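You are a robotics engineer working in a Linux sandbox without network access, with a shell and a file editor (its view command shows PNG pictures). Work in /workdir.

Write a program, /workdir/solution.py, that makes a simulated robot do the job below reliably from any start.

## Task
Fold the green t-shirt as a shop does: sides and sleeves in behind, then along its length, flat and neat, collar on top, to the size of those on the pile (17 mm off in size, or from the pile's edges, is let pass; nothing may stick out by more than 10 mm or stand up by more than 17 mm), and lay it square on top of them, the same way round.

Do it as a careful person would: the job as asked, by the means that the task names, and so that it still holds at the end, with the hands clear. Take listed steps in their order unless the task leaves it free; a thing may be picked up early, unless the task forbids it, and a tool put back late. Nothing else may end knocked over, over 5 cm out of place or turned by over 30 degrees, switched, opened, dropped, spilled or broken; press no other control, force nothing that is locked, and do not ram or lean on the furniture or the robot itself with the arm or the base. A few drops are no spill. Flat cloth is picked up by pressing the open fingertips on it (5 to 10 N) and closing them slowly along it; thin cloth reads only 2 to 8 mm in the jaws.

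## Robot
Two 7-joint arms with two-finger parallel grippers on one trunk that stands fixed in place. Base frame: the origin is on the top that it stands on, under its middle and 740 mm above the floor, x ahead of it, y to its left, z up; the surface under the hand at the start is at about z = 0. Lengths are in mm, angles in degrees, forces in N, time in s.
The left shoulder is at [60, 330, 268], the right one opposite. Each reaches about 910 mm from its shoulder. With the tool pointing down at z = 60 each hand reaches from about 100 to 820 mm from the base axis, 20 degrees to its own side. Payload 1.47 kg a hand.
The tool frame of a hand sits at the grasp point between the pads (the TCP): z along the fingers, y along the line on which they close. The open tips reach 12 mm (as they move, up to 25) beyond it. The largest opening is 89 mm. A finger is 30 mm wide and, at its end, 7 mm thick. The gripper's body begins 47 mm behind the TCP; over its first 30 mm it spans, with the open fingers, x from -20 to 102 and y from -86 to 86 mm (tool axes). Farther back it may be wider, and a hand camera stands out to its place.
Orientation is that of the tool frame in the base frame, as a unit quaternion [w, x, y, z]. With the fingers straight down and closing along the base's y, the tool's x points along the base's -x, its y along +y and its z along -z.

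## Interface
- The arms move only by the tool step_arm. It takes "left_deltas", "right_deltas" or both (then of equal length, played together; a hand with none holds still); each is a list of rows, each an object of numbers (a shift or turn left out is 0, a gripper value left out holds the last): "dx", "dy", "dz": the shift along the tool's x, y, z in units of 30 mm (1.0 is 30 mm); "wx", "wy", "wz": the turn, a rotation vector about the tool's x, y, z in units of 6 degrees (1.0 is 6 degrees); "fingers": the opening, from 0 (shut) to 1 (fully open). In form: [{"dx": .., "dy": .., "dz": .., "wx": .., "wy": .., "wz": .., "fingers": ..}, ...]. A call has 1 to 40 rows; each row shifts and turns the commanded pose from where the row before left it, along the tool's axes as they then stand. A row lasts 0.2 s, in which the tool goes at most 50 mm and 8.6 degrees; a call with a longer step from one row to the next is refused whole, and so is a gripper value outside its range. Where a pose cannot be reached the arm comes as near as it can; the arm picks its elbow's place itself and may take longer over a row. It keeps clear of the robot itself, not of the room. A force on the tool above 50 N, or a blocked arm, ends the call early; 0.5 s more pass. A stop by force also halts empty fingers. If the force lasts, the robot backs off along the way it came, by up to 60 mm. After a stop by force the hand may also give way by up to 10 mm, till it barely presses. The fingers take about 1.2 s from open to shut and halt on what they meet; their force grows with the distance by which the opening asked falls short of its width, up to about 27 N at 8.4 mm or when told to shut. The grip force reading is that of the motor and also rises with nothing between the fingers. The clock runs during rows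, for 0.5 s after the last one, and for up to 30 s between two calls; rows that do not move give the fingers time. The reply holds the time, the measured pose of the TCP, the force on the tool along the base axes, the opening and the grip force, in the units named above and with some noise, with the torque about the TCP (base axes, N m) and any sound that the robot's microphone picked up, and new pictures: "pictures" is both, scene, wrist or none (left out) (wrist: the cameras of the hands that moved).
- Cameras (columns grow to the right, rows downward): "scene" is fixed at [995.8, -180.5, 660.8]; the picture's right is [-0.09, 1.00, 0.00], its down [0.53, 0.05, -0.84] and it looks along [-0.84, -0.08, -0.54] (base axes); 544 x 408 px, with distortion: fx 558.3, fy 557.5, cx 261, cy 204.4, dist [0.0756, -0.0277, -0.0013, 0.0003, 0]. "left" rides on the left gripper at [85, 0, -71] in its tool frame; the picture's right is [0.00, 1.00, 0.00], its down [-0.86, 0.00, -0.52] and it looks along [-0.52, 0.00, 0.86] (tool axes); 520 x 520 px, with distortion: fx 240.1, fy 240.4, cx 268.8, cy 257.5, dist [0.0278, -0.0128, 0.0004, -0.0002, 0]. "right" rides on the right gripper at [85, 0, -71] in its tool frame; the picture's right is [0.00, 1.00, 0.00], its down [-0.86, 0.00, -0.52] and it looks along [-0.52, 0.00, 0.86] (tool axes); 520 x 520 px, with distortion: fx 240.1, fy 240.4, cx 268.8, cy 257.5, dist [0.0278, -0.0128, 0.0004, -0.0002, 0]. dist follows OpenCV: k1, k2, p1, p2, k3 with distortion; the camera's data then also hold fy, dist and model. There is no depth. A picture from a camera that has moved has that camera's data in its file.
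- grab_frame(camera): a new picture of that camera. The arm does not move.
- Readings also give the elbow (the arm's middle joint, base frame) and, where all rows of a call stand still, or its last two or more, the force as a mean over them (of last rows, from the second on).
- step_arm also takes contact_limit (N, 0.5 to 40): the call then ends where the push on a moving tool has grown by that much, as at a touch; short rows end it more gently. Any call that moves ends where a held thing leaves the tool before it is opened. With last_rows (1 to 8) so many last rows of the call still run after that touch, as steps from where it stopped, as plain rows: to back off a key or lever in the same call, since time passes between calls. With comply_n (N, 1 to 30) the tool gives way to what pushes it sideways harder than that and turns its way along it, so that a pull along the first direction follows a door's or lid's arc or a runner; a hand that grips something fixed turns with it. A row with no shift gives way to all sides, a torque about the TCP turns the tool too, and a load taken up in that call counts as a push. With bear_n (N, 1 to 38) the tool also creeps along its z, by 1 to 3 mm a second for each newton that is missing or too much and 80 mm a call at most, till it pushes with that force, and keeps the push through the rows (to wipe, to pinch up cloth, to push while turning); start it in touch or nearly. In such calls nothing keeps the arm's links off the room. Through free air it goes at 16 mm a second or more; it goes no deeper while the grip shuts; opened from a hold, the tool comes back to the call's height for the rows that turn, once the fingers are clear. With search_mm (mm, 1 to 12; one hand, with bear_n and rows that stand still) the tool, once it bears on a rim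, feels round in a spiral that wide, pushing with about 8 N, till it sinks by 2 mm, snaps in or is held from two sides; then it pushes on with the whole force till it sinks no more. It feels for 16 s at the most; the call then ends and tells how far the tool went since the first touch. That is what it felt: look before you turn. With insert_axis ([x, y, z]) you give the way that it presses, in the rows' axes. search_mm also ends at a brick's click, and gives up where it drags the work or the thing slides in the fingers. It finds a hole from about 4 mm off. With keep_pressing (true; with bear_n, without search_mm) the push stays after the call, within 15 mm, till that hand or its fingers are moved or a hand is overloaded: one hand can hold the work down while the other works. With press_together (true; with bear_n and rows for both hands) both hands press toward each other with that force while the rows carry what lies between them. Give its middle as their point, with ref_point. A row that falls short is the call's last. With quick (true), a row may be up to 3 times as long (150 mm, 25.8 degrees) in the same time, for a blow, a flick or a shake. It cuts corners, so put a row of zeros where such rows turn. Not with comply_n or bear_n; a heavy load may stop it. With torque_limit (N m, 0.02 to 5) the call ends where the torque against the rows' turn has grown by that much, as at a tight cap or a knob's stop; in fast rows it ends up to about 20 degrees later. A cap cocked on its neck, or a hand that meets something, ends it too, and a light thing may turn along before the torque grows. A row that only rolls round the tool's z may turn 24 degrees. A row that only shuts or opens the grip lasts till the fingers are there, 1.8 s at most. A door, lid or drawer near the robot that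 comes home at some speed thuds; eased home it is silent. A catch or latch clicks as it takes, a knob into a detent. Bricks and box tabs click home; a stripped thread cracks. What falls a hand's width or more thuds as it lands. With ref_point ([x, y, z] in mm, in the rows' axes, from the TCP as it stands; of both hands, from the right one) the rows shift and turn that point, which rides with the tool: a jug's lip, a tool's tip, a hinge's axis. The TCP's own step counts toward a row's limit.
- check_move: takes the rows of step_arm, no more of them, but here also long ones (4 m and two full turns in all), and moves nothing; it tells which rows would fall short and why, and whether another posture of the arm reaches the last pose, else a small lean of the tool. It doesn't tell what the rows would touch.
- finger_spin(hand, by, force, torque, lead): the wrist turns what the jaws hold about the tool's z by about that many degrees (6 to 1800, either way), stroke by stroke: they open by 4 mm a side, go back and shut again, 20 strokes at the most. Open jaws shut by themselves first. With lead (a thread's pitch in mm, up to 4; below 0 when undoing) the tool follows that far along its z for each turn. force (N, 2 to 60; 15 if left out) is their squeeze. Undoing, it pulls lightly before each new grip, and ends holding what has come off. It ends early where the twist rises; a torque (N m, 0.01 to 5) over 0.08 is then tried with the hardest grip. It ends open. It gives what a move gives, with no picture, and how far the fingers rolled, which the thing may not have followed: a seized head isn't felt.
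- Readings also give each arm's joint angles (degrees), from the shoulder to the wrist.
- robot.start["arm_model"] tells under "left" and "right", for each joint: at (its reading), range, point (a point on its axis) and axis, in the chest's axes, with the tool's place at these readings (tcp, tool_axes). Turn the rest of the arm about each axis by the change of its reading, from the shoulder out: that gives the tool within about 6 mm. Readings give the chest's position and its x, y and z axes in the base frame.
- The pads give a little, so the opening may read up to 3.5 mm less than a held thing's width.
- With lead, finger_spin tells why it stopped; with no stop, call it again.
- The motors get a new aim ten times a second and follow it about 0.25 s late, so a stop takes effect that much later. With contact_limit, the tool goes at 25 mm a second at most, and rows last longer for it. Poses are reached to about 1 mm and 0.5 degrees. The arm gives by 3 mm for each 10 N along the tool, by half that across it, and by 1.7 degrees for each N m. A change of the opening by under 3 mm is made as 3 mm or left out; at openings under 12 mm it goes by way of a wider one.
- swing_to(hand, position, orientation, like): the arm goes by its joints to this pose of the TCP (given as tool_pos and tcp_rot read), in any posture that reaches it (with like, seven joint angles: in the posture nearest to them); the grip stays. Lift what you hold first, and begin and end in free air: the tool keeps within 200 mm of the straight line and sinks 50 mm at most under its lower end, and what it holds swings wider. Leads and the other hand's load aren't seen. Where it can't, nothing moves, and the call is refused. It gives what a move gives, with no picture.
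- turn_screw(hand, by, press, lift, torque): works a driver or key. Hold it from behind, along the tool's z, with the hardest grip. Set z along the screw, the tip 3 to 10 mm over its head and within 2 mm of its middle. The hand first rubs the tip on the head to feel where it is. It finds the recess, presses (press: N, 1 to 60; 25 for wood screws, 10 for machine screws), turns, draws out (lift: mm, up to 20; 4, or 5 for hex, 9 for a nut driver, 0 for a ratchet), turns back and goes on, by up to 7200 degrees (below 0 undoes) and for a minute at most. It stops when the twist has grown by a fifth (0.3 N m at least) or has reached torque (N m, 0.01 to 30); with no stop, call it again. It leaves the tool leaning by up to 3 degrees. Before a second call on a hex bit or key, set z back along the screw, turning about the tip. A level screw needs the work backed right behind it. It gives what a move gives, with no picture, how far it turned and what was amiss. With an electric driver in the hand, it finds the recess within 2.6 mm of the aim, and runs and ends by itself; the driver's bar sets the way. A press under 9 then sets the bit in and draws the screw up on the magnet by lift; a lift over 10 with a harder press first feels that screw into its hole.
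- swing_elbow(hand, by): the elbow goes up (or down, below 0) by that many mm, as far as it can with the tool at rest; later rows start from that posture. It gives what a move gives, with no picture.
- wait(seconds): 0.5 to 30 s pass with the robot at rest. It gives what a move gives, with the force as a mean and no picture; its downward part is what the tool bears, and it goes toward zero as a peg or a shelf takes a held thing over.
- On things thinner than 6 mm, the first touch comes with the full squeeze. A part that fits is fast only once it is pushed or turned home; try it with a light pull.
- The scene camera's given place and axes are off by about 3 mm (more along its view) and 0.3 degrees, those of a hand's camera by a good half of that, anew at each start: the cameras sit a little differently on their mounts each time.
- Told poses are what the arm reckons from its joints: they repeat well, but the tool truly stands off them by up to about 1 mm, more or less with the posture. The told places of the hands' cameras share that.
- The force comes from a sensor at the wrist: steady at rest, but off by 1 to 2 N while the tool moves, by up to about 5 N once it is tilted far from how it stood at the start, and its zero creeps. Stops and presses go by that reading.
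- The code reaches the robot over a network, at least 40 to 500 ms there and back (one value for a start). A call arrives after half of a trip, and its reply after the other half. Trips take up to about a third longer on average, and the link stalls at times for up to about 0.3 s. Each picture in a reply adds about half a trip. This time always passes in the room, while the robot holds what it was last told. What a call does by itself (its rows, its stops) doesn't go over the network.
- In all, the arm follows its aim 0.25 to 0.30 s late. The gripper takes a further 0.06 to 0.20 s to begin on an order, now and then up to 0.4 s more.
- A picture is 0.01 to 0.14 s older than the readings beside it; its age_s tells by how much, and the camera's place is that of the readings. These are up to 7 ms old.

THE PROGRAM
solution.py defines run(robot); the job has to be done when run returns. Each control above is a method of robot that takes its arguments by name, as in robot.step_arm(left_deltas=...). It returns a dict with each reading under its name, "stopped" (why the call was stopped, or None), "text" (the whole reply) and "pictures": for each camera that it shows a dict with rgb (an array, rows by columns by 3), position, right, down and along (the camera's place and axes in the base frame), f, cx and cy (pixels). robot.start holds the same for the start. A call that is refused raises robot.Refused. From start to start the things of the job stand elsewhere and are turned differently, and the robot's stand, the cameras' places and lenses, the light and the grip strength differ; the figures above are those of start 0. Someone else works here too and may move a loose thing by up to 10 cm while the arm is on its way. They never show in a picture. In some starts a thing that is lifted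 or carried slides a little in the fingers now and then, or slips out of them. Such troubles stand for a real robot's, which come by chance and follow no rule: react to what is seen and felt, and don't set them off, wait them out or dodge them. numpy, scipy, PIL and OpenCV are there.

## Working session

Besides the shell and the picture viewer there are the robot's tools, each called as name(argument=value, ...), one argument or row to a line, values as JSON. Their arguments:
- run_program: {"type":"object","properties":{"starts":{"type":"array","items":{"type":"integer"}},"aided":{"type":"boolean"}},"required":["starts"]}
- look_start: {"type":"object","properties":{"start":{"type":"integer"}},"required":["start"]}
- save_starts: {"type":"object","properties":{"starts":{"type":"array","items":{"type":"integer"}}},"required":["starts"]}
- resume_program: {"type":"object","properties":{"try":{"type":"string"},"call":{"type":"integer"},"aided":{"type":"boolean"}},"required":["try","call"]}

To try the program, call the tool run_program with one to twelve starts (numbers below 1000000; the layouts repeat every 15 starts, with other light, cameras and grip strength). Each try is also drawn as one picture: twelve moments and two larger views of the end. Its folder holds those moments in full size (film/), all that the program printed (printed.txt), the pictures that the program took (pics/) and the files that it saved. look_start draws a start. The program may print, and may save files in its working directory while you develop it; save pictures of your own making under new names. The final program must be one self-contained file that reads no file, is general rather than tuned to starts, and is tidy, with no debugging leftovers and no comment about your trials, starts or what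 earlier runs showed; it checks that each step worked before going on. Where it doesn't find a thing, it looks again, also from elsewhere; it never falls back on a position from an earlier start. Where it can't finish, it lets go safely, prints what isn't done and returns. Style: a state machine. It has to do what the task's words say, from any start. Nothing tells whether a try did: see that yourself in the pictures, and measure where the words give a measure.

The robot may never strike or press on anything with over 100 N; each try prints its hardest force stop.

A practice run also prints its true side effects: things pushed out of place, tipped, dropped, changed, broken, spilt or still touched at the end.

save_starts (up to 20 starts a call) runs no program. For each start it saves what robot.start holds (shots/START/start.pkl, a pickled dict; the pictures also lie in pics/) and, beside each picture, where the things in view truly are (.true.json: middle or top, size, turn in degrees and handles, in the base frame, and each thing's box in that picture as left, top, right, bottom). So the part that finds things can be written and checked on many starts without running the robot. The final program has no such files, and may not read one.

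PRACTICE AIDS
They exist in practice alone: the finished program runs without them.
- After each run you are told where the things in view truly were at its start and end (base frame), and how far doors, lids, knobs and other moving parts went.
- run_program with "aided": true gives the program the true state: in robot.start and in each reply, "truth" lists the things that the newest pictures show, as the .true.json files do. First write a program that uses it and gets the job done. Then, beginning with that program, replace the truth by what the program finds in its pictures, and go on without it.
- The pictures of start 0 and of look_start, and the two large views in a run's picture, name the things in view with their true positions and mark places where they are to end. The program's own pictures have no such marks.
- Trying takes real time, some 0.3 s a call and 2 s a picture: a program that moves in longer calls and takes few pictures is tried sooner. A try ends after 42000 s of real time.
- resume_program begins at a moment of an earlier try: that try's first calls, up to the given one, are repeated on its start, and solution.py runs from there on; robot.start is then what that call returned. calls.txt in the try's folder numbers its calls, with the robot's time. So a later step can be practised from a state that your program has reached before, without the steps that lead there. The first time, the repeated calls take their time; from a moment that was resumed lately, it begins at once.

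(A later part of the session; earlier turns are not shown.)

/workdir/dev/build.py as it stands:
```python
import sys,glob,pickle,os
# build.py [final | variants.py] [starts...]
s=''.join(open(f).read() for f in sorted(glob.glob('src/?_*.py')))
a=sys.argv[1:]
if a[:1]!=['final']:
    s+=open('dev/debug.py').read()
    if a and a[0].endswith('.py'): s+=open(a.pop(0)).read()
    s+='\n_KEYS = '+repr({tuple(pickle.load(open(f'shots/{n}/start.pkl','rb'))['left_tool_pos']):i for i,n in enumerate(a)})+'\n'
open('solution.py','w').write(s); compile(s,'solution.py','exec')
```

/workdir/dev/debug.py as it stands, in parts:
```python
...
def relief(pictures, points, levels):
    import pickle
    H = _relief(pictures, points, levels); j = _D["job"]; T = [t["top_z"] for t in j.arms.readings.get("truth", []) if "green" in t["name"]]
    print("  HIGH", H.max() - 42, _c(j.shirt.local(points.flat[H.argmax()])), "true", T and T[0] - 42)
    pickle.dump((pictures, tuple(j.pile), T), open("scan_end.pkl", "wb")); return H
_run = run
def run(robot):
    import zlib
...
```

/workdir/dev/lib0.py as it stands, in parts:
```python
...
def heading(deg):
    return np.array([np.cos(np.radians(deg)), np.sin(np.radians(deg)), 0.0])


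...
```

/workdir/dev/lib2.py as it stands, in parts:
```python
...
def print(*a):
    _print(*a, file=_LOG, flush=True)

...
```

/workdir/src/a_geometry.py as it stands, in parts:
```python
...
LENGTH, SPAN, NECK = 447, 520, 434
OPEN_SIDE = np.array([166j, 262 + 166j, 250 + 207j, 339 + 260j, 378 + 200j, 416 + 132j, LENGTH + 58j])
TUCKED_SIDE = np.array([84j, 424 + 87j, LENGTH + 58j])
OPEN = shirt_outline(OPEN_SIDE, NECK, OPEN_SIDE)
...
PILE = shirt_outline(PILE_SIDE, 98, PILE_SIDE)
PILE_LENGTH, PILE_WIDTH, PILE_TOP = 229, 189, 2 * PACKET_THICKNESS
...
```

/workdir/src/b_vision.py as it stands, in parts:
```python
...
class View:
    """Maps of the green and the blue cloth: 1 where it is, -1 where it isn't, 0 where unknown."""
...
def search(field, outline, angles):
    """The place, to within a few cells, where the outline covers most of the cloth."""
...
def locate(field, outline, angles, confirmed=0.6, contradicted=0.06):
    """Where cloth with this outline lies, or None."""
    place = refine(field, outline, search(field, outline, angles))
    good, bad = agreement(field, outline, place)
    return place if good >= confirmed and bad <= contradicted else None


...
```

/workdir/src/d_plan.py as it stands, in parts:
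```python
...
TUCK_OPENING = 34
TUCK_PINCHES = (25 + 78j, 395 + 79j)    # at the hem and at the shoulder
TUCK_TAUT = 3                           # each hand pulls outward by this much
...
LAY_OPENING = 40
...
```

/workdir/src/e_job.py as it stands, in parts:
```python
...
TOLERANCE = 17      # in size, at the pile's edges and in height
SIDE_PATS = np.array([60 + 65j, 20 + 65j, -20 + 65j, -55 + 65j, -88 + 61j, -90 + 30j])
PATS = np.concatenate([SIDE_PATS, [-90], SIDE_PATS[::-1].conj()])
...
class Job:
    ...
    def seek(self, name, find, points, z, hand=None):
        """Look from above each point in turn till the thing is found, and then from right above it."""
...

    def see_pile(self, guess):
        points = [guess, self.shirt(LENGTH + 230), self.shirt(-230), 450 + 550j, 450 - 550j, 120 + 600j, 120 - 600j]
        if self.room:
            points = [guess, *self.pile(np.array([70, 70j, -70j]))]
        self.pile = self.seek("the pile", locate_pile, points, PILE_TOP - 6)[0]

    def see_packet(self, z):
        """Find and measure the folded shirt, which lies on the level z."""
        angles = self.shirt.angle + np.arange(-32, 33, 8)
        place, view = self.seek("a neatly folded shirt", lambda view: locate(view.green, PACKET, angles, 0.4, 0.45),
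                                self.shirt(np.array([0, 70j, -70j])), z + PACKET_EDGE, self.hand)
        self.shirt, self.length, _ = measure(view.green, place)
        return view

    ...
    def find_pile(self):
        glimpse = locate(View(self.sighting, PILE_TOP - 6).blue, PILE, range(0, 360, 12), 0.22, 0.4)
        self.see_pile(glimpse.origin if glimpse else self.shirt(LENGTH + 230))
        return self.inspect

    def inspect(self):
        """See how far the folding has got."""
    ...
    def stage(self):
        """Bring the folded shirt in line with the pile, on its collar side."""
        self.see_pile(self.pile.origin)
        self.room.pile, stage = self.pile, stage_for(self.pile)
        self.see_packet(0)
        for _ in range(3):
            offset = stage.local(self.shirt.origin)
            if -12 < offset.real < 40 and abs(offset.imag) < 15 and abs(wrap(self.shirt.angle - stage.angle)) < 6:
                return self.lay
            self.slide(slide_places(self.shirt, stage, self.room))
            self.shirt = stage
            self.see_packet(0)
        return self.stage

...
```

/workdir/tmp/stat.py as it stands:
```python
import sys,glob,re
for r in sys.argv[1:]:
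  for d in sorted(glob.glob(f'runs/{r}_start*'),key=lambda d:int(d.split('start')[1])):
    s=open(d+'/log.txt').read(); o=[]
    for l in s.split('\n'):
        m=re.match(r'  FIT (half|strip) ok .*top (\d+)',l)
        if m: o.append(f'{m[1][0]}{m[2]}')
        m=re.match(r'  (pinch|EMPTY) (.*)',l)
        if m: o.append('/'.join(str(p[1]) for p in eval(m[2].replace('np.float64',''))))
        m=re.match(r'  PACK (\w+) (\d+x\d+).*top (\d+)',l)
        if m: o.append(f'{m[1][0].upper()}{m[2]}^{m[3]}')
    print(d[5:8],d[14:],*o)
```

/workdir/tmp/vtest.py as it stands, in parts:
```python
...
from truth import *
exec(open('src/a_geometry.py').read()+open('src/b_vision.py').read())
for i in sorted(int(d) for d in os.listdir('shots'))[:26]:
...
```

View /workdir/tmp/a.png

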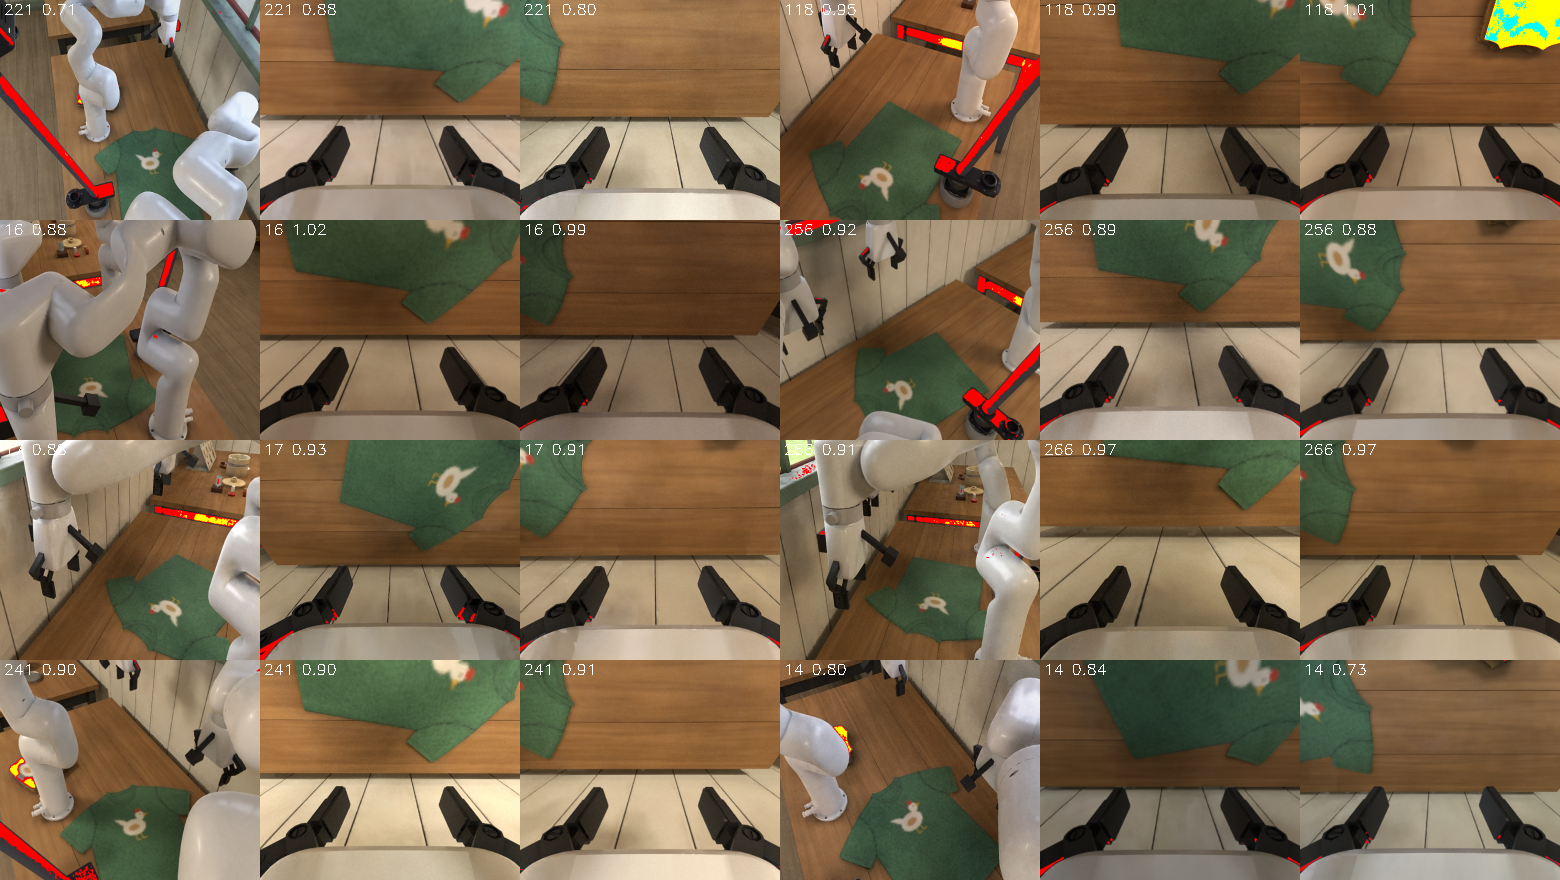

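```bash
cd /workdir && python3 - <<'E'
import re
s=open('src/e_job.py').read()
a=s.index("    def see_pile(self, guess):"); b=s.index("    def see_packet")
s=s[:a]+'''    def see_pile(self, points):
        self.pile = self.seek("the pile", locate_pile, points, PILE_TOP - 6)[0]

'''+s[b:]
a=s.index("        glimpse = locate(View"); b=s.index("        return self.inspect\n\n    def inspect")
s=s[:a]+'''        glimpse = locate(View(self.sighting, PILE_TOP - 6).blue, PILE, range(0, 360, 12), 0.4, 0.2)
        around = self.shirt(LENGTH / 2 + 455 * heading(np.array([0, 25, -25, 180])))
        self.see_pile([point for point in ([glimpse.origin] if glimpse else []) + list(around) if point.real > 0])
'''+s[b:]
s=s.replace("self.see_pile(self.pile.origin)","self.see_pile(self.pile(NEARBY))").replace("self.shirt(np.array([0, 70j, -70j])), z","self.shirt(NEARBY), z")
s=s.replace("SIDE_PATS =","NEARBY = np.array([0, 70, 70j, -70j])    # where to look for a thing that isn't where it was\nSIDE_PATS =",1)
open('src/e_job.py','w').write(s)
E
cat > tmp/shear.py <<'E'
import sys,re,glob,numpy as np
for run in sys.argv[1:]:
  for f in sorted(glob.glob(f'runs/{run}_*/log.txt')):
    out=[]
    for l in open(f):
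        m=re.search(r'(FIT strip ok|PACK \w+).* own (\S+) neck (\S+)',l)
        if not m: continue
        P=[complex(*map(float,x.split(','))) for x in re.findall(r'\(([-0-9,]*)\)',m[2]+m[3])]
        o=re.search(r'off \((.*?),(.*?)\)@(\S+)',l); tag=m[1].split()[1]
        if tag in('laid','end'): P=[(p-complex(float(o[1]),float(o[2])))*np.exp(-1j*np.radians(float(o[3]))) for p in P]
        out.append(f"{tag[:3]} {P[0].real:.0f},{P[0].imag:.0f} {P[1].real:.0f},{P[1].imag:.0f} n{P[4].imag:.0f} [{(P[0]+P[1]).imag/2-P[4].imag:.0f}]")
    print(f.split('/')[1][9:],' | '.join(out))
E
python3 tmp/shear.py 046
```

```text
210 str 1,22 2,-8 n2 [5] | fol 2,31 -4,4 n-9 [26] | sta 2,29 -9,7 n-12 [30] | lai 91,26 97,-19 n-10 [14] | end 94,28 100,-18 n-8 [13]
211 str 3,16 2,-13 n1 [0] | fol -10,5 -15,-24 n-1 [-8] | sta -11,8 -17,-19 n3 [-8] | lai 83,19 84,-13 n3 [0] | end 86,20 87,-14 n2 [1]
212 str 4,6 9,-20 n4 [-11] | fol -11,3 -2,-20 n6 [-14] | sta -8,2 -2,-19 n7 [-16] | lai 94,21 89,-14 n11 [-7] | end 97,23 92,-13 n9 [-4] | end 92,22 87,-15 n8 [-5]
213 str -1,21 5,-18 n2 [-0] | fol 2,24 2,-23 n-2 [2] | sta 5,21 1,-21 n-4 [4] | lai 101,33 98,-23 n-11 [16] | end 102,35 100,-21 n-13 [20]
214 str 4,6 5,-5 n1 [-0] | fol -32,-2 -24,-4 n-7 [4] | sta -28,1 -19,-1 n-7 [7] | lai 92,10 87,-6 n-8 [10] | end 96,10 91,-6 n-8 [10]
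218 str -2,9 -1,-13 n-1 [-1] | fol -21,-0 -24,-22 n7 [-18] | sta -23,-3 -25,-24 n4 [-18] | lai 91,19 99,-19 n10 [-10] | end 93,18 101,-18 n8 [-8]
219 str 4,8 1,-20 n-2 [-4] | fol 19,11 11,-11 n-7 [7] | sta 20,14 8,-8 n-5 [8] | lai 91,19 94,-12 n-11 [15] | end 91,21 95,-10 n-7 [13] | end 92,21 95,-10 n-7 [13]
220 str 3,14 4,-3 n0 [6] | fol -11,18 -7,-4 n3 [4] | sta -6,18 -5,-1 n4 [4] | lai 97,29 97,-9 n-1 [10] | end 97,31 97,-8 n4 [8]
221 
222 str 0,21 10,-1 n-1 [11] | fol -16,27 -1,-4 n-3 [14] | sta -15,26 1,-3 n-5 [16] | sta -13,28 3,-4 n-9 [21] | lai 98,39 79,-3 n-18 [36] | end 100,42 81,-5 n-19 [37]
223 str 3,11 6,-15 n2 [-4] | fol -7,21 4,-8 n1 [6] | sta -5,19 3,-9 n1 [4] | lai 94,28 88,-16 n4 [2] | end 96,30 90,-14 n4 [4]
224 str 5,10 6,-6 n2 [0] | fol -11,21 -4,-16 n-1 [4] | sta -10,19 -4,-17 n-5 [6] | lai 93,56 85,-19 n3 [15] | end 97,58 89,-18 n3 [17] | end 96,53 88,-24 n-0 [15]
```

```bash
cd /workdir && cat > tmp/dr.py <<'E'
import sys,re,glob,numpy as np
R=[]
for run in sys.argv[1:]:
  for f in sorted(glob.glob(f'runs/{run}_*/log.txt')):
    s=open(f).read(); d=re.findall(r'DRIFT (\S+) \(.*?,(.*?)\)',s); e=re.findall(r'PACK end (\d+)x(\d+).*off \((.*?),(.*?)\)@(\S+).*neck \(.*?,(.*?)\).*?(?:blue \((.*?),(.*?)\)@(\S+))?$',s,re.M)
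    st=re.findall(r'PACK staged.*off \((.*?),(.*?)\)@(\S+)',s); p=re.findall(r'pinch \[\(([-\d.]+), ([\d.]+), (\S+), (\S+)\)\]',s)
    if not d or not e: continue
    e=e[-1]; y,a=float(e[3]),float(e[4]); n=int(f.split('start')[1].split('/')[0])
    print(f"{run} {n:4} L{n%15:<2} staged {st[-1][1] if st else '':>3}@{st[-1][2] if st else '':>5} pinch z{p[-1][0]:>4} {p[-1][1]} drift {d[-1][0]:>5} true {d[-1][1]:>3} | x {e[2]:>3} y {y:3.0f} a {a:4.1f} fold-end y {y-2*a:4.0f} collar-end y {y+2*a:4.0f} neck {e[5]:>3} size {e[0]}x{e[1]}")
    R.append((float(d[-1][0]),y-2*a,y+2*a,float(e[5])))
R=np.array(R)
for i,k in enumerate(('fold','collar','neck')):
    c=np.polyfit(R[:,0],R[:,i+1],1); print(k,c.round(2),np.std(R[:,i+1]-np.polyval(c,R[:,0])).round(1),np.std(R[:,i+1]).round(1))
E
python3 tmp/dr.py 039 046
```

```text
039    0 L0  staged   8@  2.2 pinch z 6.6 6.5 drift  -7.5 true  -8 | x -12 y   7 a  2.1 fold-end y    3 collar-end y   11 neck  -2 size 231x191
039    1 L1  staged   3@  2.0 pinch z 5.8 6.7 drift  -7.5 true  -7 | x -10 y   3 a -2.4 fold-end y    8 collar-end y   -2 neck  -7 size 231x195
039   10 L10 staged  -1@  2.1 pinch z 6.5 6.5 drift -15.0 true -14 | x  -2 y  -3 a -3.5 fold-end y    4 collar-end y  -10 neck -12 size 232x190
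039   12 L12 staged   7@  1.4 pinch z 6.0 6.2 drift -10.5 true -14 | x  -1 y   4 a  1.6 fold-end y    1 collar-end y    7 neck  -6 size 234x194
039   13 L13 staged   1@  1.1 pinch z 4.9 4.0 drift  -9.0 true  -9 | x   3 y   1 a -1.9 fold-end y    5 collar-end y   -3 neck   2 size 233x184
039    2 L2  staged   3@  0.4 pinch z 5.2 7.1 drift  16.5 true  19 | x  -4 y  -1 a  1.2 fold-end y   -3 collar-end y    1 neck   6 size 229x189
039    4 L4  staged   3@  0.9 pinch z 5.3 6.8 drift -27.0 true -27 | x  -1 y   5 a -2.0 fold-end y    9 collar-end y    1 neck -11 size 233x190
039    5 L5  staged   2@  1.3 pinch z 4.4 6.4 drift  -6.0 true  -3 | x  -3 y  -3 a -2.9 fold-end y    3 collar-end y   -9 neck  -5 size 229x189
039    6 L6  staged   1@  2.6 pinch z 5.7 6.7 drift -16.5 true -11 | x  -3 y   2 a -2.7 fold-end y    7 collar-end y   -3 neck  -1 size 234x193
039    7 L7  staged   8@  1.0 pinch z 6.8 6.8 drift  24.0 true  22 | x  -5 y  -9 a  0.6 fold-end y  -10 collar-end y   -8 neck   7 size 229x190
039    8 L8  staged   1@  2.6 pinch z 4.2 4.3 drift -24.0 true -21 | x  -2 y  11 a -1.0 fold-end y   13 collar-end y    9 neck   1 size 228x205
039    9 L9  staged  -2@  4.6 pinch z 6.8 2.4 drift   0.0 true   5 | x  21 y   0 a -2.3 fold-end y    5 collar-end y   -5 neck  15 size 233x199
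046  210 L0  staged   5@  1.6 pinch z 6.3 6.4 drift   9.0 true   6 | x  -1 y   7 a  1.8 fold-end y    3 collar-end y   11 neck   2 size 230x190
046  211 L1  staged  -1@  0.4 pinch z 8.2 7.2 drift  -6.0 true  -3 | x   2 y  -5 a -3.2 fold-end y    1 collar-end y  -11 neck  -9 size 229x181
046  212 L2  staged   3@  0.8 pinch z 6.2 6.6 drift   4.5 true   4 | x  -0 y  -6 a -2.9 fold-end y   -0 collar-end y  -12 neck  -3 size 229x186
046  213 L3  staged   5@  1.0 pinch z 7.3 6.5 drift -13.5 true -16 | x   2 y  -3 a -3.6 fold-end y    4 collar-end y  -10 neck -22 size 227x188
046  214 L4  staged   2@  1.1 pinch z 7.4 7.6 drift  -7.5 true -12 | x  -2 y   4 a  0.2 fold-end y    4 collar-end y    4 neck  -4 size 227x192
046  218 L8  staged   5@  2.1 pinch z 9.5 6.5 drift   6.0 true   7 | x   2 y  -2 a  1.0 fold-end y   -4 collar-end y    0 neck   8 size 229x180
046  219 L9  staged   3@  1.0 pinch z 7.7 6.8 drift -15.0 true -14 | x   3 y   2 a  1.4 fold-end y   -1 collar-end y    5 neck  -3 size 230x190
046  220 L10 staged   2@  1.8 pinch z 7.5 5.6 drift  21.0 true  21 | x   5 y   7 a  3.3 fold-end y    0 collar-end y   14 neck  17 size 234x187
046  222 L12 staged   6@  1.5 pinch z 9.3 9.2 drift -39.0 true -27 | x  -2 y   2 a  2.2 fold-end y   -2 collar-end y    6 neck -13 size 220x182
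046  223 L13 staged   8@  0.7 pinch z 7.4 6.0 drift   9.0 true   7 | x   1 y  -4 a -2.4 fold-end y    1 collar-end y   -9 neck  -4 size 229x178
046  224 L14 staged   6@  1.3 pinch z 6.9 6.1 drift  -1.5 true   3 | x   3 y  -1 a -0.9 fold-end y    1 collar-end y   -3 neck  -3 size 228x192
fold [-0.18  1.31] 3.9 4.7
collar [-0.05 -0.87] 7.7 7.7
neck [ 0.38 -0.12] 6.6 8.7
```

```bash
cd /workdir && ls dev tmp | tr '\n' ' '; echo; for r in $(ls runs | cut -c1-3 | uniq); do f=$(ls runs/${r}_*/solution.py 2>/dev/null | head -1); [ -n "$f" ] && echo $r $(ls -d runs/${r}_* | wc -l) $(grep -oE "def (square|nudge|adjust|align|true_up|correct|straighten)\w*" $f | tr '\n' ' '); done | tr '\n' ';'
```

```text
dev: build.py debug.py dry.py e1.py e10.py e2.py e3.py e4.py e5.py e6.py e7.py e8.py e9.py kin0.py lib0.py lib1.py lib2.py mk.py mkdry.sh res.py truth.py v1.py v2.py v3.py v4.py v5.py v6.py v7.py vis0.py  tmp: a.png b.png col.py dr.py elb.py gl.py gl2.py hm.py hs.py last.sh log.txt m0.png m1.png m2.png mid.py mid2.py mid3.py mont.py pile.py ptest.py rep.py rl.py row.py s.png seq.py shear.py sheet.py stat.py t.py t2.py tv.py vshow.py vshow2.py vtest.py 
003 1;004 2;006 6;007 2;009 3;010 10;011 3;012 1;013 10;014 1;015 10;016 2;017 10;018 2;019 10;020 1;021 10;022 3 def square;023 3 def square;024 11 def square;025 1 def square;026 12 def square;027 1 def square;028 1 def square;029 1 def square;030 1 def square;031 1 def square;032 1 def square;033 1 def square;034 1 def square;035 1 def square;036 1 def square;037 1 def square;038 2 def square;039 12;040 1;041 1;042 1;043 1;044 1;045 12;046 12;
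```

```bash
cd /workdir && grep -A16 "def square" runs/026_start0/solution.py 2>/dev/null | head -30; for f in runs/02[2346]_*/log.txt; do if grep -q "square" $f; then echo $f; sed -n '/\] square/,$p' $f | grep -E "PACK|\] " | sed -E 's/ own (\([-0-9,]*\))+//' | cut -c1-130; fi; done | head -90
```

```text
    def square(self):
        """Nudge the shirt till its edges are over the pile's."""
        for _ in range(3):
            self.see_packet(self.look_at(self.hand, self.pile.origin, PILE_TOP + PACKET_EDGE))
            goal = Place(self.pile.origin, self.shirt.angle + wrap(self.pile.angle - self.shirt.angle))
            if abs(goal(FOOTPRINT) - self.shirt(FOOTPRINT)).max() < SQUARE_ENOUGH:
                break
            self.push([self.shirt, goal], PILE_TOP + 12, 5)
        return self.pat

    def pat(self):
        arms, hand = self.arms, self.hand
        for local in PATS:
            p = pose(self.shirt(local), PILE_TOP + 22, self.shirt.angle + 90)
            p = eased(hand, untwisted(hand, p))
            if strain(hand, p) < 5 and abs(spot(p) - BASE[hand]) > 150:
                if arms.pose(hand)[2] > 150:
runs/024_start1/log.txt
[171|1307] square
  PACK laid 228x193 [172, 183, 187, 190, 192] off (7,1)@2.7  neck (105,10) top 33 blue (-1,2)@-2
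  PACK end 228x194 [171, 181, 187, 191, 193] off (5,1)@2.4  neck (102,8) top 34 blue (-2,2)@-2
  PACK end 227x193 [170, 181, 188, 192, 193] off (5,1)@2.4  neck (102,8) top 34 blue (-2,2)@-2
[209|1540] pat
[227|1749] check
  PACK end 227x194 [172, 182, 188, 192, 193] off (4,1)@2.5  neck (102,8) top 35 blue (-2,2)@-2
[232|1755] withdraw
runs/024_start10/log.txt
[153|1258] square
  PACK laid 234x193 [172, 179, 185, 191, 193] off (2,-4)@-1.3  neck (110,2) top 33 blue (3,0)@-1
  PACK end 234x194 [173, 179, 185, 191, 192] off (2,-4)@-1.0  neck (111,3) top 33 blue (3,0)@-1
[169|1339] pat
[190|1547] check
  PACK end 235x194 [172, 178, 185, 190, 193] off (2,-5)@-0.9  neck (111,3) top 32 blue (3,0)@-1
[196|1556] withdraw
runs/024_start11/log.txt
[163|1304] square
  PACK laid 229x185 [171, 171, 177, 182, 184] off (7,2)@1.8  neck (110,8) top 36 blue (0,0)@-1
  PACK end 227x184 [171, 172, 176, 180, 181] off (6,2)@1.9  neck (108,6) top 42 blue (0,0)@-1
  PACK end 225x183 [170, 174, 177, 179, 181] off (4,1)@1.7  neck (105,3) top 45 blue (0,0)@-1
[204|1568] pat
[232|1870] check
  PACK end 230x184 [173, 175, 176, 179, 181] off (2,1)@1.6  neck (104,2) top 43 blue (0,0)@-1
[237|1876] withdraw
runs/024_start13/log.txt
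[155|1323] square
  PACK laid 224x198 [169, 179, 185, 189, 197] off (7,-8)@-6.8  neck (110,-26) top 37 blue (0,-1)@-0
  PACK end 223x194 [167, 179, 185, 189, 192] off (5,-7)@-5.5  neck (105,-16) top 38 blue (0,-1)@-0
  PACK end 222x191 [168, 179, 185, 187, 188] off (4,-5)@-5.4  neck (101,-11) top 40 blue (0,-1)@-0
[199|1580] pat
[221|1839] check
  PACK end 226x189 [167, 179, 183, 186, 188] off (2,-6)@-4.5  neck (99,-11) top 41 blue (0,-1)@-1
[224|1849] withdraw
runs/024_start14/log.txt
[162|1299] square
  PACK laid 231x193 [167, 175, 184, 191, 191] off (4,1)@1.2  neck (106,4) top 32 blue (1,-0)@-1
[166|1302] pat
[196|1624] check
  PACK end 233x193 [168, 176, 184, 189, 191] off (2,1)@0.9  neck (105,4) top 32 blue (0,-0)@-2
[200|1628] withdraw
runs/024_start2/log.txt
[174|1374] square
  PACK laid 227x200 [179, 181, 188, 192, 193] off (6,-0)@-5.8  neck (106,-22) top 38 blue (0,1)@-1
  PACK end 225x199 [180, 180, 191, 193, 193] off (3,-1)@-5.1  neck (105,-20) top 38 blue (0,1)@-1
  PACK end 226x198 [178, 181, 192, 193, 193] off (4,-1)@-5.0  neck (105,-18) top 37 blue (0,1)@-1
[213|1643] pat
[237|1903] check
  PACK end 227x199 [178, 182, 191, 193, 195] off (1,-0)@-4.8  neck (105,-17) top 37 blue (0,1)@-1
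[242|1908] withdraw
runs/024_start5/log.txt
[147|1244] square
  PACK laid 228x185 [165, 173, 177, 183, 185] off (1,-7)@-3.8  neck (104,-9) top 34 blue (0,2)@-1
  PACK end 228x189 [167, 175, 178, 185, 185] off (1,-8)@-3.4  neck (101,-5) top 35 blue (0,3)@-1
  PACK end 229x191 [167, 175, 181, 189, 187] off (2,-7)@-3.3  neck (100,-3) top 36 blue (0,3)@-1
[190|1466] pat
[208|1674] check
  PACK end 230x193 [169, 175, 182, 189, 190] off (-1,-7)@-2.3  neck (99,-0) top 31 blue (0,3)@-1
[211|1679] withdraw
runs/024_start6/log.txt
[152|1340] square
  PACK laid 234x193 [175, 171, 181, 187, 190] off (7,-12)@-9.1  neck (114,-25) top 37 blue (1,3)@-1
  PACK end 232x190 [174, 170, 178, 185, 189] off (5,-12)@-7.9  neck (112,-17) top 36 blue (1,3)@-1
  PACK end 232x193 [173, 169, 178, 187, 192] off (3,-6)@-5.5  neck (107,-1) top 38 blue (1,3)@-1
[190|1597] pat
[215|1881] check
  PACK end 232x193 [172, 172, 179, 190, 191] off (1,-5)@-5.5  neck (106,0) top 35 blue (1,3)@-1
[218|1886] withdraw
runs/024_start7/log.txt
[167|1382] square
  PACK laid 227x192 [172, 173, 181, 188, 190] off (-4,-2)@1.7  neck (100,13) top 32 blue (-1,-4)@-1
  PACK end 227x193 [172, 173, 181, 188, 192] off (-4,-1)@1.9  neck (101,12) top 32 blue (-1,-4)@-1
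  PACK end 227x194 [172, 173, 180, 189, 192] off (-4,-1)@1.8  neck (101,12) top 32 blue (-1,-4)@-1
[208|1637] pat
[226|1841] check
  PACK end 229x193 [173, 174, 180, 187, 191] off (-4,-2)@2.3  neck (101,12) top 32 blue (-0,-3)@-1
[229|1846] withdraw
runs/024_start8/log.txt
[175|1621] square
  PACK laid 235x194 [179, 189, 190, 193, 186] off (-1,-1)@0.3  neck (98,-3) top 31 blue (3,0)@-0
[180|1626] pat
[209|1897] check
  PACK end 237x195 [179, 189, 191, 194, 187] off (-4,-2)@-0.1  neck (97,-3) top 30 blue (3,0)@-0
[213|1902] withdraw
```

```bash
cd /workdir && python3 - <<'E'
s=open('dev/debug.py').read()
s=s.replace('''open("scan_end.pkl", "wb")); return H''','''open("scan_end.pkl", "wb"))
    if T and abs(H.max() - T[0]) > 7: pickle.dump((pictures, tuple(j.shirt), T), open(f"scan_odd{_D['n']}.pkl", "wb"))
    return H''')
open('dev/debug.py','w').write(s)
s=open('src/a_geometry.py').read()
s=s.replace("TUCKED_SIDE = np.array([84j, 424 + 87j,","TUCKED_SIDE = np.array([80j, 424 + 87j,")
open('src/a_geometry.py','w').write(s)
s=open('src/d_plan.py').read()
s=s.replace("TUCK_PINCHES = (25 + 78j, 395 + 79j)    # at the hem and at the shoulder","TUCK_PINCHES = (25 + 76j, 395 + 83j)    # the hem is folded narrower, to hide under the shoulders")
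open('src/d_plan.py','w').write(s)
open('dev/v8.py','w').write('''
VARIANTS = [{}, dict(TUCK_PINCHES=(25 + 74j, 395 + 84j), LAY_OPENING=47)]
''')
E
python3 dev/build.py dev/v8.py 221 226 227 229 230 231 232 233 234 235 238 239 && python3 tmp/gl.py | awk '{print $1,$2,$8,$9}' | tr '\n' ';' | cut -c1-300
```

```text
0 0 2 0.89/0.00;0 15 2 0.95/0.00;1 1 1118 0.06/0.23;1 16 1079 0.18/0.09;1 226 16 0.18/0.03;1 241 10 0.26/0.01;1 256 1188 0.05/0.50;2 2 4 0.47/0.05;2 17 1095 0.05/0.64;2 227 17 0.35/0.00;2 242 6 0.35/0.00;3 3 3 0.80/0.00;3 18 7 0.95/0.00;4 4 7 0.86/0.00;4 19 5 0.76/0.00;4 34 11 0.70/0.01;4 49 5 0.84/
```

run_program(
  starts=[221,226,227,229,230,231,232,233,234,235,238,239],
  aided=true,
)

```text
start 221: the program ran to its end; ended at 310 s after 187 calls; force stops 0; side effects: none; picture: runs/048_start221/film.png
truly, at the start (base frame, mm): green t-shirt middle [267.0, 66.0, 2.0], its own corners (two of the hem, then the upper outer ends) [[78.0, -147.0, 2.0], [409.0, -181.0, 2.0], [529.0, 155.0, 3.0], [27.0, 206.0, 3.0]], the middle of its top edge [287.0, 268.0, 2.0], 100% lying open; folded blue t-shirt middle [106.0, 528.0, 31.0], turned -109.0 degrees; folded yellow t-shirt middle [112.0, 519.0, 10.0], turned -112.0 degrees
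truly, at the end (base frame, mm): green t-shirt middle [98.0, 535.0, 52.0], its own corners (two of the hem, then the upper outer ends) [[204.0, 537.0, 50.0], [195.0, 474.0, 48.0], [151.0, 593.0, 50.0], [105.0, 475.0, 55.0]], the middle of its top edge [206.0, 504.0, 46.0], 27% lying open; folded blue t-shirt middle [106.0, 528.0, 31.0], turned -109.0 degrees; folded yellow t-shirt middle [112.0, 519.0, 10.0], turned -112.0 degrees

start 226: the program ran to its end; ended at 278 s after 188 calls; force stops 0; side effects: none; picture: runs/048_start226/film.png
truly, at the start (base frame, mm): green t-shirt middle [266.0, 61.0, 2.0], its own corners (two of the hem, then the upper outer ends) [[60.0, -136.0, 2.0], [387.0, -197.0, 2.0], [535.0, 127.0, 3.0], [39.0, 220.0, 3.0]], the middle of its top edge [303.0, 260.0, 2.0], 100% lying open; folded blue t-shirt middle [65.0, 541.0, 31.0], turned -67.0 degrees; folded yellow t-shirt middle [77.0, 537.0, 10.0], turned -69.0 degrees
truly, at the end (base frame, mm): green t-shirt middle [53.0, 529.0, 53.0], its own corners (two of the hem, then the upper outer ends) [[134.0, 596.0, 50.0], [161.0, 528.0, 48.0], [99.0, 554.0, 47.0], [110.0, 490.0, 55.0]], the middle of its top edge [158.0, 568.0, 43.0], 27% lying open; folded blue t-shirt middle [64.0, 541.0, 31.0], turned -67.0 degrees; folded yellow t-shirt middle [77.0, 537.0, 10.0], turned -69.0 degrees

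start 227: the program ran to its end; ended at 319 s after 179 calls; force stops 0; side effects: none; picture: runs/048_start227/film.png
truly, at the start (base frame, mm): green t-shirt middle [276.0, 42.0, 2.0], its own corners (two of the hem, then the upper outer ends) [[36.0, -112.0, 2.0], [346.0, -235.0, 2.0], [553.0, 55.0, 3.0], [84.0, 241.0, 3.0]], the middle of its top edge [351.0, 230.0, 2.0], 100% lying open; folded blue t-shirt middle [177.0, 552.0, 31.0], turned -61.0 degrees; folded yellow t-shirt middle [189.0, 547.0, 10.0], turned -63.0 degrees
truly, at the end (base frame, mm): green t-shirt middle [163.0, 549.0, 53.0], its own corners (two of the hem, then the upper outer ends) [[232.0, 620.0, 57.0], [261.0, 594.0, 51.0], [166.0, 625.0, 51.0], [215.0, 507.0, 57.0]], the middle of its top edge [263.0, 600.0, 53.0], 28% lying open; folded blue t-shirt middle [177.0, 552.0, 31.0], turned -61.0 degrees; folded yellow t-shirt middle [189.0, 547.0, 10.0], turned -63.0 degrees

start 229: the program ran to its end; ended at 260 s after 150 calls; force stops 0; side effects: none; picture: runs/048_start229/film.png
truly, at the start (base frame, mm): green t-shirt middle [271.0, -152.0, 2.0], its own corners (two of the hem, then the upper outer ends) [[193.0, 122.0, 2.0], [-14.0, -138.0, 2.0], [203.0, -421.0, 3.0], [517.0, -26.0, 3.0]], the middle of its top edge [429.0, -279.0, 2.0], 100% lying open; folded blue t-shirt middle [689.0, -433.0, 31.0], turned 150.0 degrees; folded yellow t-shirt middle [680.0, -443.0, 10.0], turned 147.0 degrees
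truly, at the end (base frame, mm): green t-shirt middle [697.0, -420.0, 52.0], its own corners (two of the hem, then the upper outer ends) [[695.0, -526.0, 50.0], [637.0, -497.0, 51.0], [728.0, -488.0, 55.0], [664.0, -457.0, 50.0]], the middle of its top edge [629.0, -511.0, 43.0], 29% lying open; folded blue t-shirt middle [690.0, -433.0, 31.0], turned 149.0 degrees; folded yellow t-shirt middle [680.0, -443.0, 10.0], turned 147.0 degrees

start 230: the program ran to its end; ended at 288 s after 191 calls; force stops 0; side effects: none; picture: runs/048_start230/film.png
truly, at the start (base frame, mm): green t-shirt middle [308.0, 81.0, 2.0], its own corners (two of the hem, then the upper outer ends) [[149.0, -155.0, 2.0], [481.0, -145.0, 2.0], [556.0, 204.0, 3.0], [52.0, 188.0, 3.0]], the middle of its top edge [301.0, 284.0, 2.0], 100% lying open; folded blue t-shirt middle [194.0, 510.0, 31.0], turned -87.0 degrees; folded yellow t-shirt middle [207.0, 505.0, 10.0], turned -89.0 degrees
truly, at the end (base frame, mm): green t-shirt middle [193.0, 510.0, 53.0], its own corners (two of the hem, then the upper outer ends) [[287.0, 552.0, 51.0], [297.0, 500.0, 48.0], [228.0, 574.0, 51.0], [238.0, 451.0, 55.0]], the middle of its top edge [302.0, 508.0, 46.0], 27% lying open; folded yellow t-shirt middle [207.0, 505.0, 10.0], turned -89.0 degrees

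start 231: the program ran to its end; ended at 239 s after 167 calls; force stops 0; side effects: none; picture: runs/048_start231/film.png
truly, at the start (base frame, mm): green t-shirt middle [265.0, 71.0, 2.0], its own corners (two of the hem, then the upper outer ends) [[100.0, -162.0, 2.0], [433.0, -159.0, 2.0], [516.0, 187.0, 3.0], [12.0, 184.0, 3.0]], the middle of its top edge [264.0, 274.0, 2.0], 100% lying open; folded blue t-shirt middle [235.0, 562.0, 31.0], turned -108.0 degrees; folded yellow t-shirt middle [241.0, 553.0, 10.0], turned -110.0 degrees
truly, at the end (base frame, mm): green t-shirt middle [220.0, 567.0, 53.0], its own corners (two of the hem, then the upper outer ends) [[319.0, 576.0, 49.0], [305.0, 496.0, 46.0], [270.0, 551.0, 54.0], [237.0, 497.0, 56.0]], the middle of its top edge [328.0, 530.0, 43.0], 28% lying open; folded blue t-shirt middle [235.0, 563.0, 31.0], turned -108.0 degrees; folded yellow t-shirt middle [241.0, 553.0, 10.0], turned -110.0 degrees

start 232: the program ran to its end; ended at 311 s after 203 calls; force stops 0; side effects: none; picture: runs/048_start232/film.png
truly, at the start (base frame, mm): green t-shirt middle [270.0, 61.0, 2.0], its own corners (two of the hem, then the upper outer ends) [[62.0, -133.0, 2.0], [388.0, -199.0, 2.0], [540.0, 124.0, 3.0], [45.0, 223.0, 3.0]], the middle of its top edge [310.0, 260.0, 2.0], 100% lying open; folded blue t-shirt middle [162.0, 551.0, 31.0], turned -65.0 degrees; folded yellow t-shirt middle [174.0, 547.0, 10.0], turned -67.0 degrees
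truly, at the end (base frame, mm): green t-shirt middle [153.0, 549.0, 53.0], its own corners (two of the hem, then the upper outer ends) [[231.0, 605.0, 55.0], [242.0, 580.0, 55.0], [174.0, 626.0, 51.0], [214.0, 508.0, 55.0]], the middle of its top edge [255.0, 590.0, 47.0], 27% lying open; folded blue t-shirt middle [162.0, 552.0, 31.0], turned -65.0 degrees; folded yellow t-shirt middle [174.0, 547.0, 10.0], turned -67.0 degrees

start 233: the program ran to its end; ended at 269 s after 190 calls; force stops 0; side effects: none; picture: runs/048_start233/film.png
truly, at the start (base frame, mm): green t-shirt middle [315.0, -214.0, 2.0], its own corners (two of the hem, then the upper outer ends) [[152.0, -449.0, 2.0], [485.0, -444.0, 3.0], [565.0, -96.0, 2.0], [61.0, -104.0, 3.0]], the middle of its top edge [312.0, -12.0, 2.0], 100% lying open; folded blue t-shirt middle [220.0, 115.0, 32.0], turned -119.0 degrees; folded yellow t-shirt middle [223.0, 108.0, 11.0], turned -122.0 degrees
truly, at the end (base frame, mm): green t-shirt middle [200.0, 130.0, 53.0], its own corners (two of the hem, then the upper outer ends) [[296.0, 106.0, 50.0], [258.0, 33.0, 46.0], [243.0, 106.0, 54.0], [216.0, 57.0, 55.0]], the middle of its top edge [299.0, 78.0, 43.0], 27% lying open; folded blue t-shirt middle [220.0, 115.0, 31.0], turned -119.0 degrees; folded yellow t-shirt middle [223.0, 108.0, 10.0], turned -122.0 degrees

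start 234: the program ran to its end; ended at 251 s after 168 calls; force stops 0; side effects: none; picture: runs/048_start234/film.png
truly, at the start (base frame, mm): green t-shirt middle [297.0, 95.0, 2.0], its own corners (two of the hem, then the upper outer ends) [[194.0, -171.0, 2.0], [516.0, -87.0, 2.0], [511.0, 270.0, 3.0], [25.0, 139.0, 1.0]], the middle of its top edge [245.0, 291.0, 2.0], 100% lying open; folded blue t-shirt middle [215.0, 567.0, 31.0], turned -99.0 degrees; folded yellow t-shirt middle [223.0, 552.0, 10.0], turned -102.0 degrees
truly, at the end (base frame, mm): green t-shirt middle [196.0, 573.0, 52.0], its own corners (two of the hem, then the upper outer ends) [[293.0, 593.0, 52.0], [287.0, 530.0, 49.0], [238.0, 621.0, 51.0], [224.0, 511.0, 55.0]], the middle of its top edge [313.0, 557.0, 43.0], 29% lying open; folded blue t-shirt middle [215.0, 568.0, 31.0], turned -99.0 degrees; folded yellow t-shirt middle [223.0, 552.0, 10.0], turned -102.0 degrees

start 235: the program ran to its end; ended at 251 s after 172 calls; force stops 0; side effects: none; picture: runs/048_start235/film.png
truly, at the start (base frame, mm): green t-shirt middle [315.0, 102.0, 2.0], its own corners (two of the hem, then the upper outer ends) [[159.0, -137.0, 2.0], [492.0, -121.0, 2.0], [561.0, 228.0, 3.0], [57.0, 205.0, 3.0]], the middle of its top edge [305.0, 305.0, 2.0], 100% lying open; folded blue t-shirt middle [241.0, 507.0, 31.0], turned -66.0 degrees; folded yellow t-shirt middle [254.0, 503.0, 10.0], turned -69.0 degrees
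truly, at the end (base frame, mm): green t-shirt middle [229.0, 501.0, 53.0], its own corners (two of the hem, then the upper outer ends) [[306.0, 557.0, 56.0], [336.0, 516.0, 47.0], [232.0, 565.0, 51.0], [278.0, 477.0, 54.0]], the middle of its top edge [332.0, 539.0, 45.0], 27% lying open; folded blue t-shirt middle [242.0, 507.0, 31.0], turned -66.0 degrees; folded yellow t-shirt middle [254.0, 503.0, 10.0], turned -69.0 degrees

start 238: the program ran to its end; ended at 289 s after 168 calls; force stops 0; side effects: none; picture: runs/048_start238/film.png
truly, at the start (base frame, mm): green t-shirt middle [233.0, 21.0, 2.0], its own corners (two of the hem, then the upper outer ends) [[34.0, -184.0, 2.0], [364.0, -232.0, 2.0], [499.0, 98.0, 3.0], [0.0, 171.0, 3.0]], the middle of its top edge [263.0, 222.0, 2.0], 100% lying open; folded blue t-shirt middle [246.0, 481.0, 31.0], turned -92.0 degrees; folded yellow t-shirt middle [256.0, 470.0, 10.0], turned -95.0 degrees
truly, at the end (base frame, mm): green t-shirt middle [225.0, 479.0, 52.0], its own corners (two of the hem, then the upper outer ends) [[322.0, 518.0, 49.0], [333.0, 441.0, 47.0], [263.0, 538.0, 51.0], [261.0, 409.0, 55.0]], the middle of its top edge [337.0, 473.0, 43.0], 28% lying open; folded blue t-shirt middle [247.0, 482.0, 31.0], turned -93.0 degrees; folded yellow t-shirt middle [256.0, 470.0, 10.0], turned -95.0 degrees

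start 239: the program ran to its end; ended at 290 s after 186 calls; force stops 0; side effects: none; picture: runs/048_start239/film.png
truly, at the start (base frame, mm): green t-shirt middle [310.0, 92.0, 2.0], its own corners (two of the hem, then the upper outer ends) [[195.0, -169.0, 2.0], [520.0, -100.0, 2.0], [533.0, 256.0, 3.0], [39.0, 152.0, 3.0]], the middle of its top edge [268.0, 290.0, 2.0], 100% lying open; folded blue t-shirt middle [116.0, 560.0, 31.0], turned -100.0 degrees; folded yellow t-shirt middle [124.0, 546.0, 10.0], turned -103.0 degrees
truly, at the end (base frame, mm): green t-shirt middle [99.0, 561.0, 52.0], its own corners (two of the hem, then the upper outer ends) [[197.0, 577.0, 51.0], [186.0, 474.0, 45.0], [149.0, 608.0, 51.0], [133.0, 494.0, 55.0]], the middle of its top edge [211.0, 540.0, 43.0], 28% lying open; folded blue t-shirt middle [115.0, 561.0, 31.0], turned -101.0 degrees; folded yellow t-shirt middle [124.0, 546.0, 10.0], turned -103.0 degrees
```

```bash
cd /workdir; python3 tmp/stat.py 048 | cut -c1-200; python3 tmp/dr.py 048; python3 tmp/shear.py 048 | cut -c1-150; grep -E "STOP|SHORT|CRASH|MOVED|EMPTY|Not done" runs/048_*/log.txt | cut -c1-200; grep -h HIGH runs/048_*/log.txt | tr '\n' ';'; python3 tmp/hm.py end 048 >/dev/null
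```

```text
048 221 4.8/4.5 h18 3.9/3.9 s23 5.6/5.6 F222x183^45 S231x186^40 6.4 L229x185^29 E233x187^28
048 226 4.8/4.8 h19 4.0/4.8 s23 5.1/6.1 F225x190^41 S232x186^39 6.8 L225x186^35 E229x186^31
048 227 5.3/4.3 h19 5.3/3.7 s22 6.8/7.1 F222x179^42 S230x178^36 6.5 L230x184^31 E229x188^27
048 229 4.8/4.5 h19 3.6/4.5 s24 6.4/7.3 F229x197^35 S227x192^34 5.9 L228x201^35 E228x202^25
048 230 4.0/4.0 h18 5.8/4.7 s23 5.0/6.5 F221x180^43 S229x176^38 7.2 L227x187^35 E228x188^30 E227x189^29
048 231 4.4/3.2 h18 3.9/4.8 s22 6.4/6.4 F227x186^44 S235x187^40 6.9 L231x193^31 E231x194^29
048 232 4.8/4.1 h19 4.3/3.6 s23 6.7/6.0 F224x180^38 S231x178^34 7.7 L226x184^29 E228x186^26 E228x186^26
048 233 4.8/4.8 h21 4.4/5.6 s23 6.0/6.8 F225x188^43 S234x193^38 7.6 L228x190^36 E231x192^30 E231x192^31
048 234 3.9/6.4 h21 4.8/3.6 s23 5.6/5.9 F224x188^37 S234x185^34 7.6 L234x188^30 E230x192^27
048 235 4.8/4.4 h23 4.0/5.2 s25 6.8/6.4 F220x187^39 S229x183^37 6.8 L223x183^33 E226x188^30
048 238 3.8/4.5 h19 3.8/4.9 s22 5.6/6.6 F222x192^37 S229x186^37 7.7 L230x190^34 E226x193^31
048 239 4.3/4.0 h18 5.0/4.3 s23 6.1/6.8 F224x181^44 S234x183^42 6.8 L233x192^39 E231x195^28
048  221 L11 staged  -2@  1.9 pinch z 7.6 6.4 drift -13.5 true -10 | x   2 y   1 a  1.0 fold-end y   -1 collar-end y    3 neck   7 size 233x187
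048  226 L1  staged   9@ -0.0 pinch z 6.2 6.8 drift  -6.0 true  -6 | x  -6 y  -4 a -2.4 fold-end y    1 collar-end y   -9 neck -12 size 229x186
048  227 L2  staged  -0@  1.3 pinch z 7.6 6.5 drift -10.5 true  -9 | x  -2 y   4 a -0.3 fold-end y    5 collar-end y    3 neck  -2 size 229x188
048  229 L4  staged   1@  1.2 pinch z 5.5 5.9 drift -27.0 true -28 | x  -3 y   5 a -1.8 fold-end y    9 collar-end y    1 neck -12 size 228x202
048  230 L5  staged  -2@  1.0 pinch z 7.5 7.2 drift -37.5 true -35 | x   5 y  -1 a -0.5 fold-end y    0 collar-end y   -2 neck -11 size 227x189
048  231 L6  staged   2@  1.1 pinch z 4.7 6.9 drift -21.0 true -19 | x  -2 y   3 a -1.3 fold-end y    6 collar-end y    0 neck  -5 size 231x194
048  232 L7  staged   1@  0.7 pinch z 7.8 7.7 drift  -7.5 true  -4 | x  -3 y  -1 a -2.9 fold-end y    5 collar-end y   -7 neck  -7 size 228x186
048  233 L8  staged   5@  1.2 pinch z 6.0 7.6 drift -13.5 true -13 | x -10 y   3 a  0.4 fold-end y    2 collar-end y    4 neck   3 size 231x192
048  234 L9  staged  -2@  1.5 pinch z 5.3 7.6 drift -12.0 true  -5 | x  -4 y   7 a -0.4 fold-end y    8 collar-end y    6 neck   5 size 230x192
048  235 L10 staged   1@  1.4 pinch z 6.0 6.8 drift -30.0 true -29 | x  -4 y  -1 a -1.4 fold-end y    2 collar-end y   -4 neck -10 size 226x188
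048  238 L13 staged   6@  1.0 pinch z 6.7 7.7 drift -13.5 true -15 | x  -9 y  -0 a -0.2 fold-end y    0 collar-end y   -0 neck  -7 size 226x193
048  239 L14 staged   1@ -0.7 pinch z 5.0 6.8 drift -15.0 true -14 | x  -6 y  -2 a -1.1 fold-end y    0 collar-end y   -4 neck  -3 size 231x195
fold [0.01 3.09] 3.1 3.1
collar [-0.02 -1.01] 4.4 4.4
neck [0.29 0.55] 5.8 6.4
221 str 3,18 3,-3 n-1 [8] | fol -7,21 -12,-19 n-2 [3] | sta -4,25 -10,-18 n3 [0] | lai 86,34 98,-29 n2 [1] | end 93,35 103,-28 n4 [-0]
226 str 10,9 2,-34 n2 [-14] | fol -4,26 -13,-39 n7 [-14] | sta -4,23 -12,-40 n7 [-16] | lai 90,31 89,-42 n-3 [-2] | end 94,31 93,-42 n-4 [-2]
227 str 8,15 5,-0 n-4 [12] | fol 27,22 8,7 n-4 [18] | sta 26,26 4,14 n-0 [20] | lai 87,27 98,-10 n-6 [14] | end 88,27 100,-9 n-5 [14]
229 str 3,40 12,-10 n-4 [19] | fol 9,46 1,-16 n-10 [25] | sta 13,46 2,-10 n-10 [28] | lai 83,50 87,-16 n-16 [33] | end 82,51 88,-14 n-14 [32]
230 str 5,10 9,-6 n-4 [6] | fol -11,9 -19,-12 n-6 [4] | sta -11,14 -25,-5 n-1 [6] | lai 90,34 97,-17 n-10 [18] | end 92,37 100,-16 n-8 [18] | end 88,3
231 str 10,16 0,-28 n-2 [-4] | fol 1,39 -33,-17 n-6 [17] | sta -3,42 -43,-15 n-3 [16] | lai 78,35 89,-44 n-6 [1] | end 79,36 91,-45 n-6 [1]
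232 str 8,5 7,-2 n-4 [6] | fol -8,12 -5,3 n-3 [10] | sta -9,18 -8,12 n4 [11] | lai 86,21 84,-6 n-1 [9] | end 89,23 89,-5 n-2 [10] | end 89,23 89,-5 n-
233 str 9,16 2,-32 n-0 [-8] | fol -11,32 -32,-53 n5 [-16] | sta -15,33 -34,-56 n8 [-20] | lai 81,22 81,-59 n-0 [-18] | end 82,24 84,-58 n-0 [-17] | en
234 str 7,8 1,-32 n-1 [-11] | fol 2,21 -13,-35 n0 [-7] | sta 2,28 -16,-27 n5 [-4] | lai 81,32 84,-31 n0 [-0] | end 81,32 84,-31 n-1 [1]
235 str 9,4 -2,-31 n-8 [-6] | fol 11,6 -2,-27 n-5 [-6] | sta 11,9 -2,-20 n-3 [-2] | lai 84,18 95,-31 n-5 [-2] | end 86,20 98,-30 n-6 [2]
238 str 8,10 1,-31 n-0 [-10] | fol 22,34 5,-36 n-3 [2] | sta 17,32 -2,-34 n-7 [6] | lai 85,40 99,-37 n-4 [5] | end 88,37 101,-40 n-7 [5]
239 str 11,3 3,-20 n-1 [-8] | fol -25,18 -29,-10 n1 [3] | sta -26,19 -41,-12 n1 [2] | lai 79,32 87,-70 n1 [-19] | end 85,35 93,-69 n1 [-18]
  HIGH 30.0 (-82,-10) true 28.0;  HIGH 33.0 (11,71) true 31.0;  HIGH 28.5 (-91,-30) true 27.0;  HIGH 31.5 (9,-48) true 25.0;  HIGH 36.0 (30,16) true 30.0;  HIGH 31.5 (-48,55) true 29.0;  HIGH 31.5 (12,12) true 29.0;  HIGH 40.5 (11,48) true 26.0;  HIGH 30.0 (-61,-77) true 26.0;  HIGH 34.5 (-23,-36) true 30.0;  HIGH 30.0 (-24,-36) true 31.0;  HIGH 25.5 (14,80) true 27.0;  HIGH 31.5 (10,8) true 30.0;  HIGH 30.0 (-73,-56) true 31.0;  HIGH 30.0 (-43,42) true 28.0;
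```

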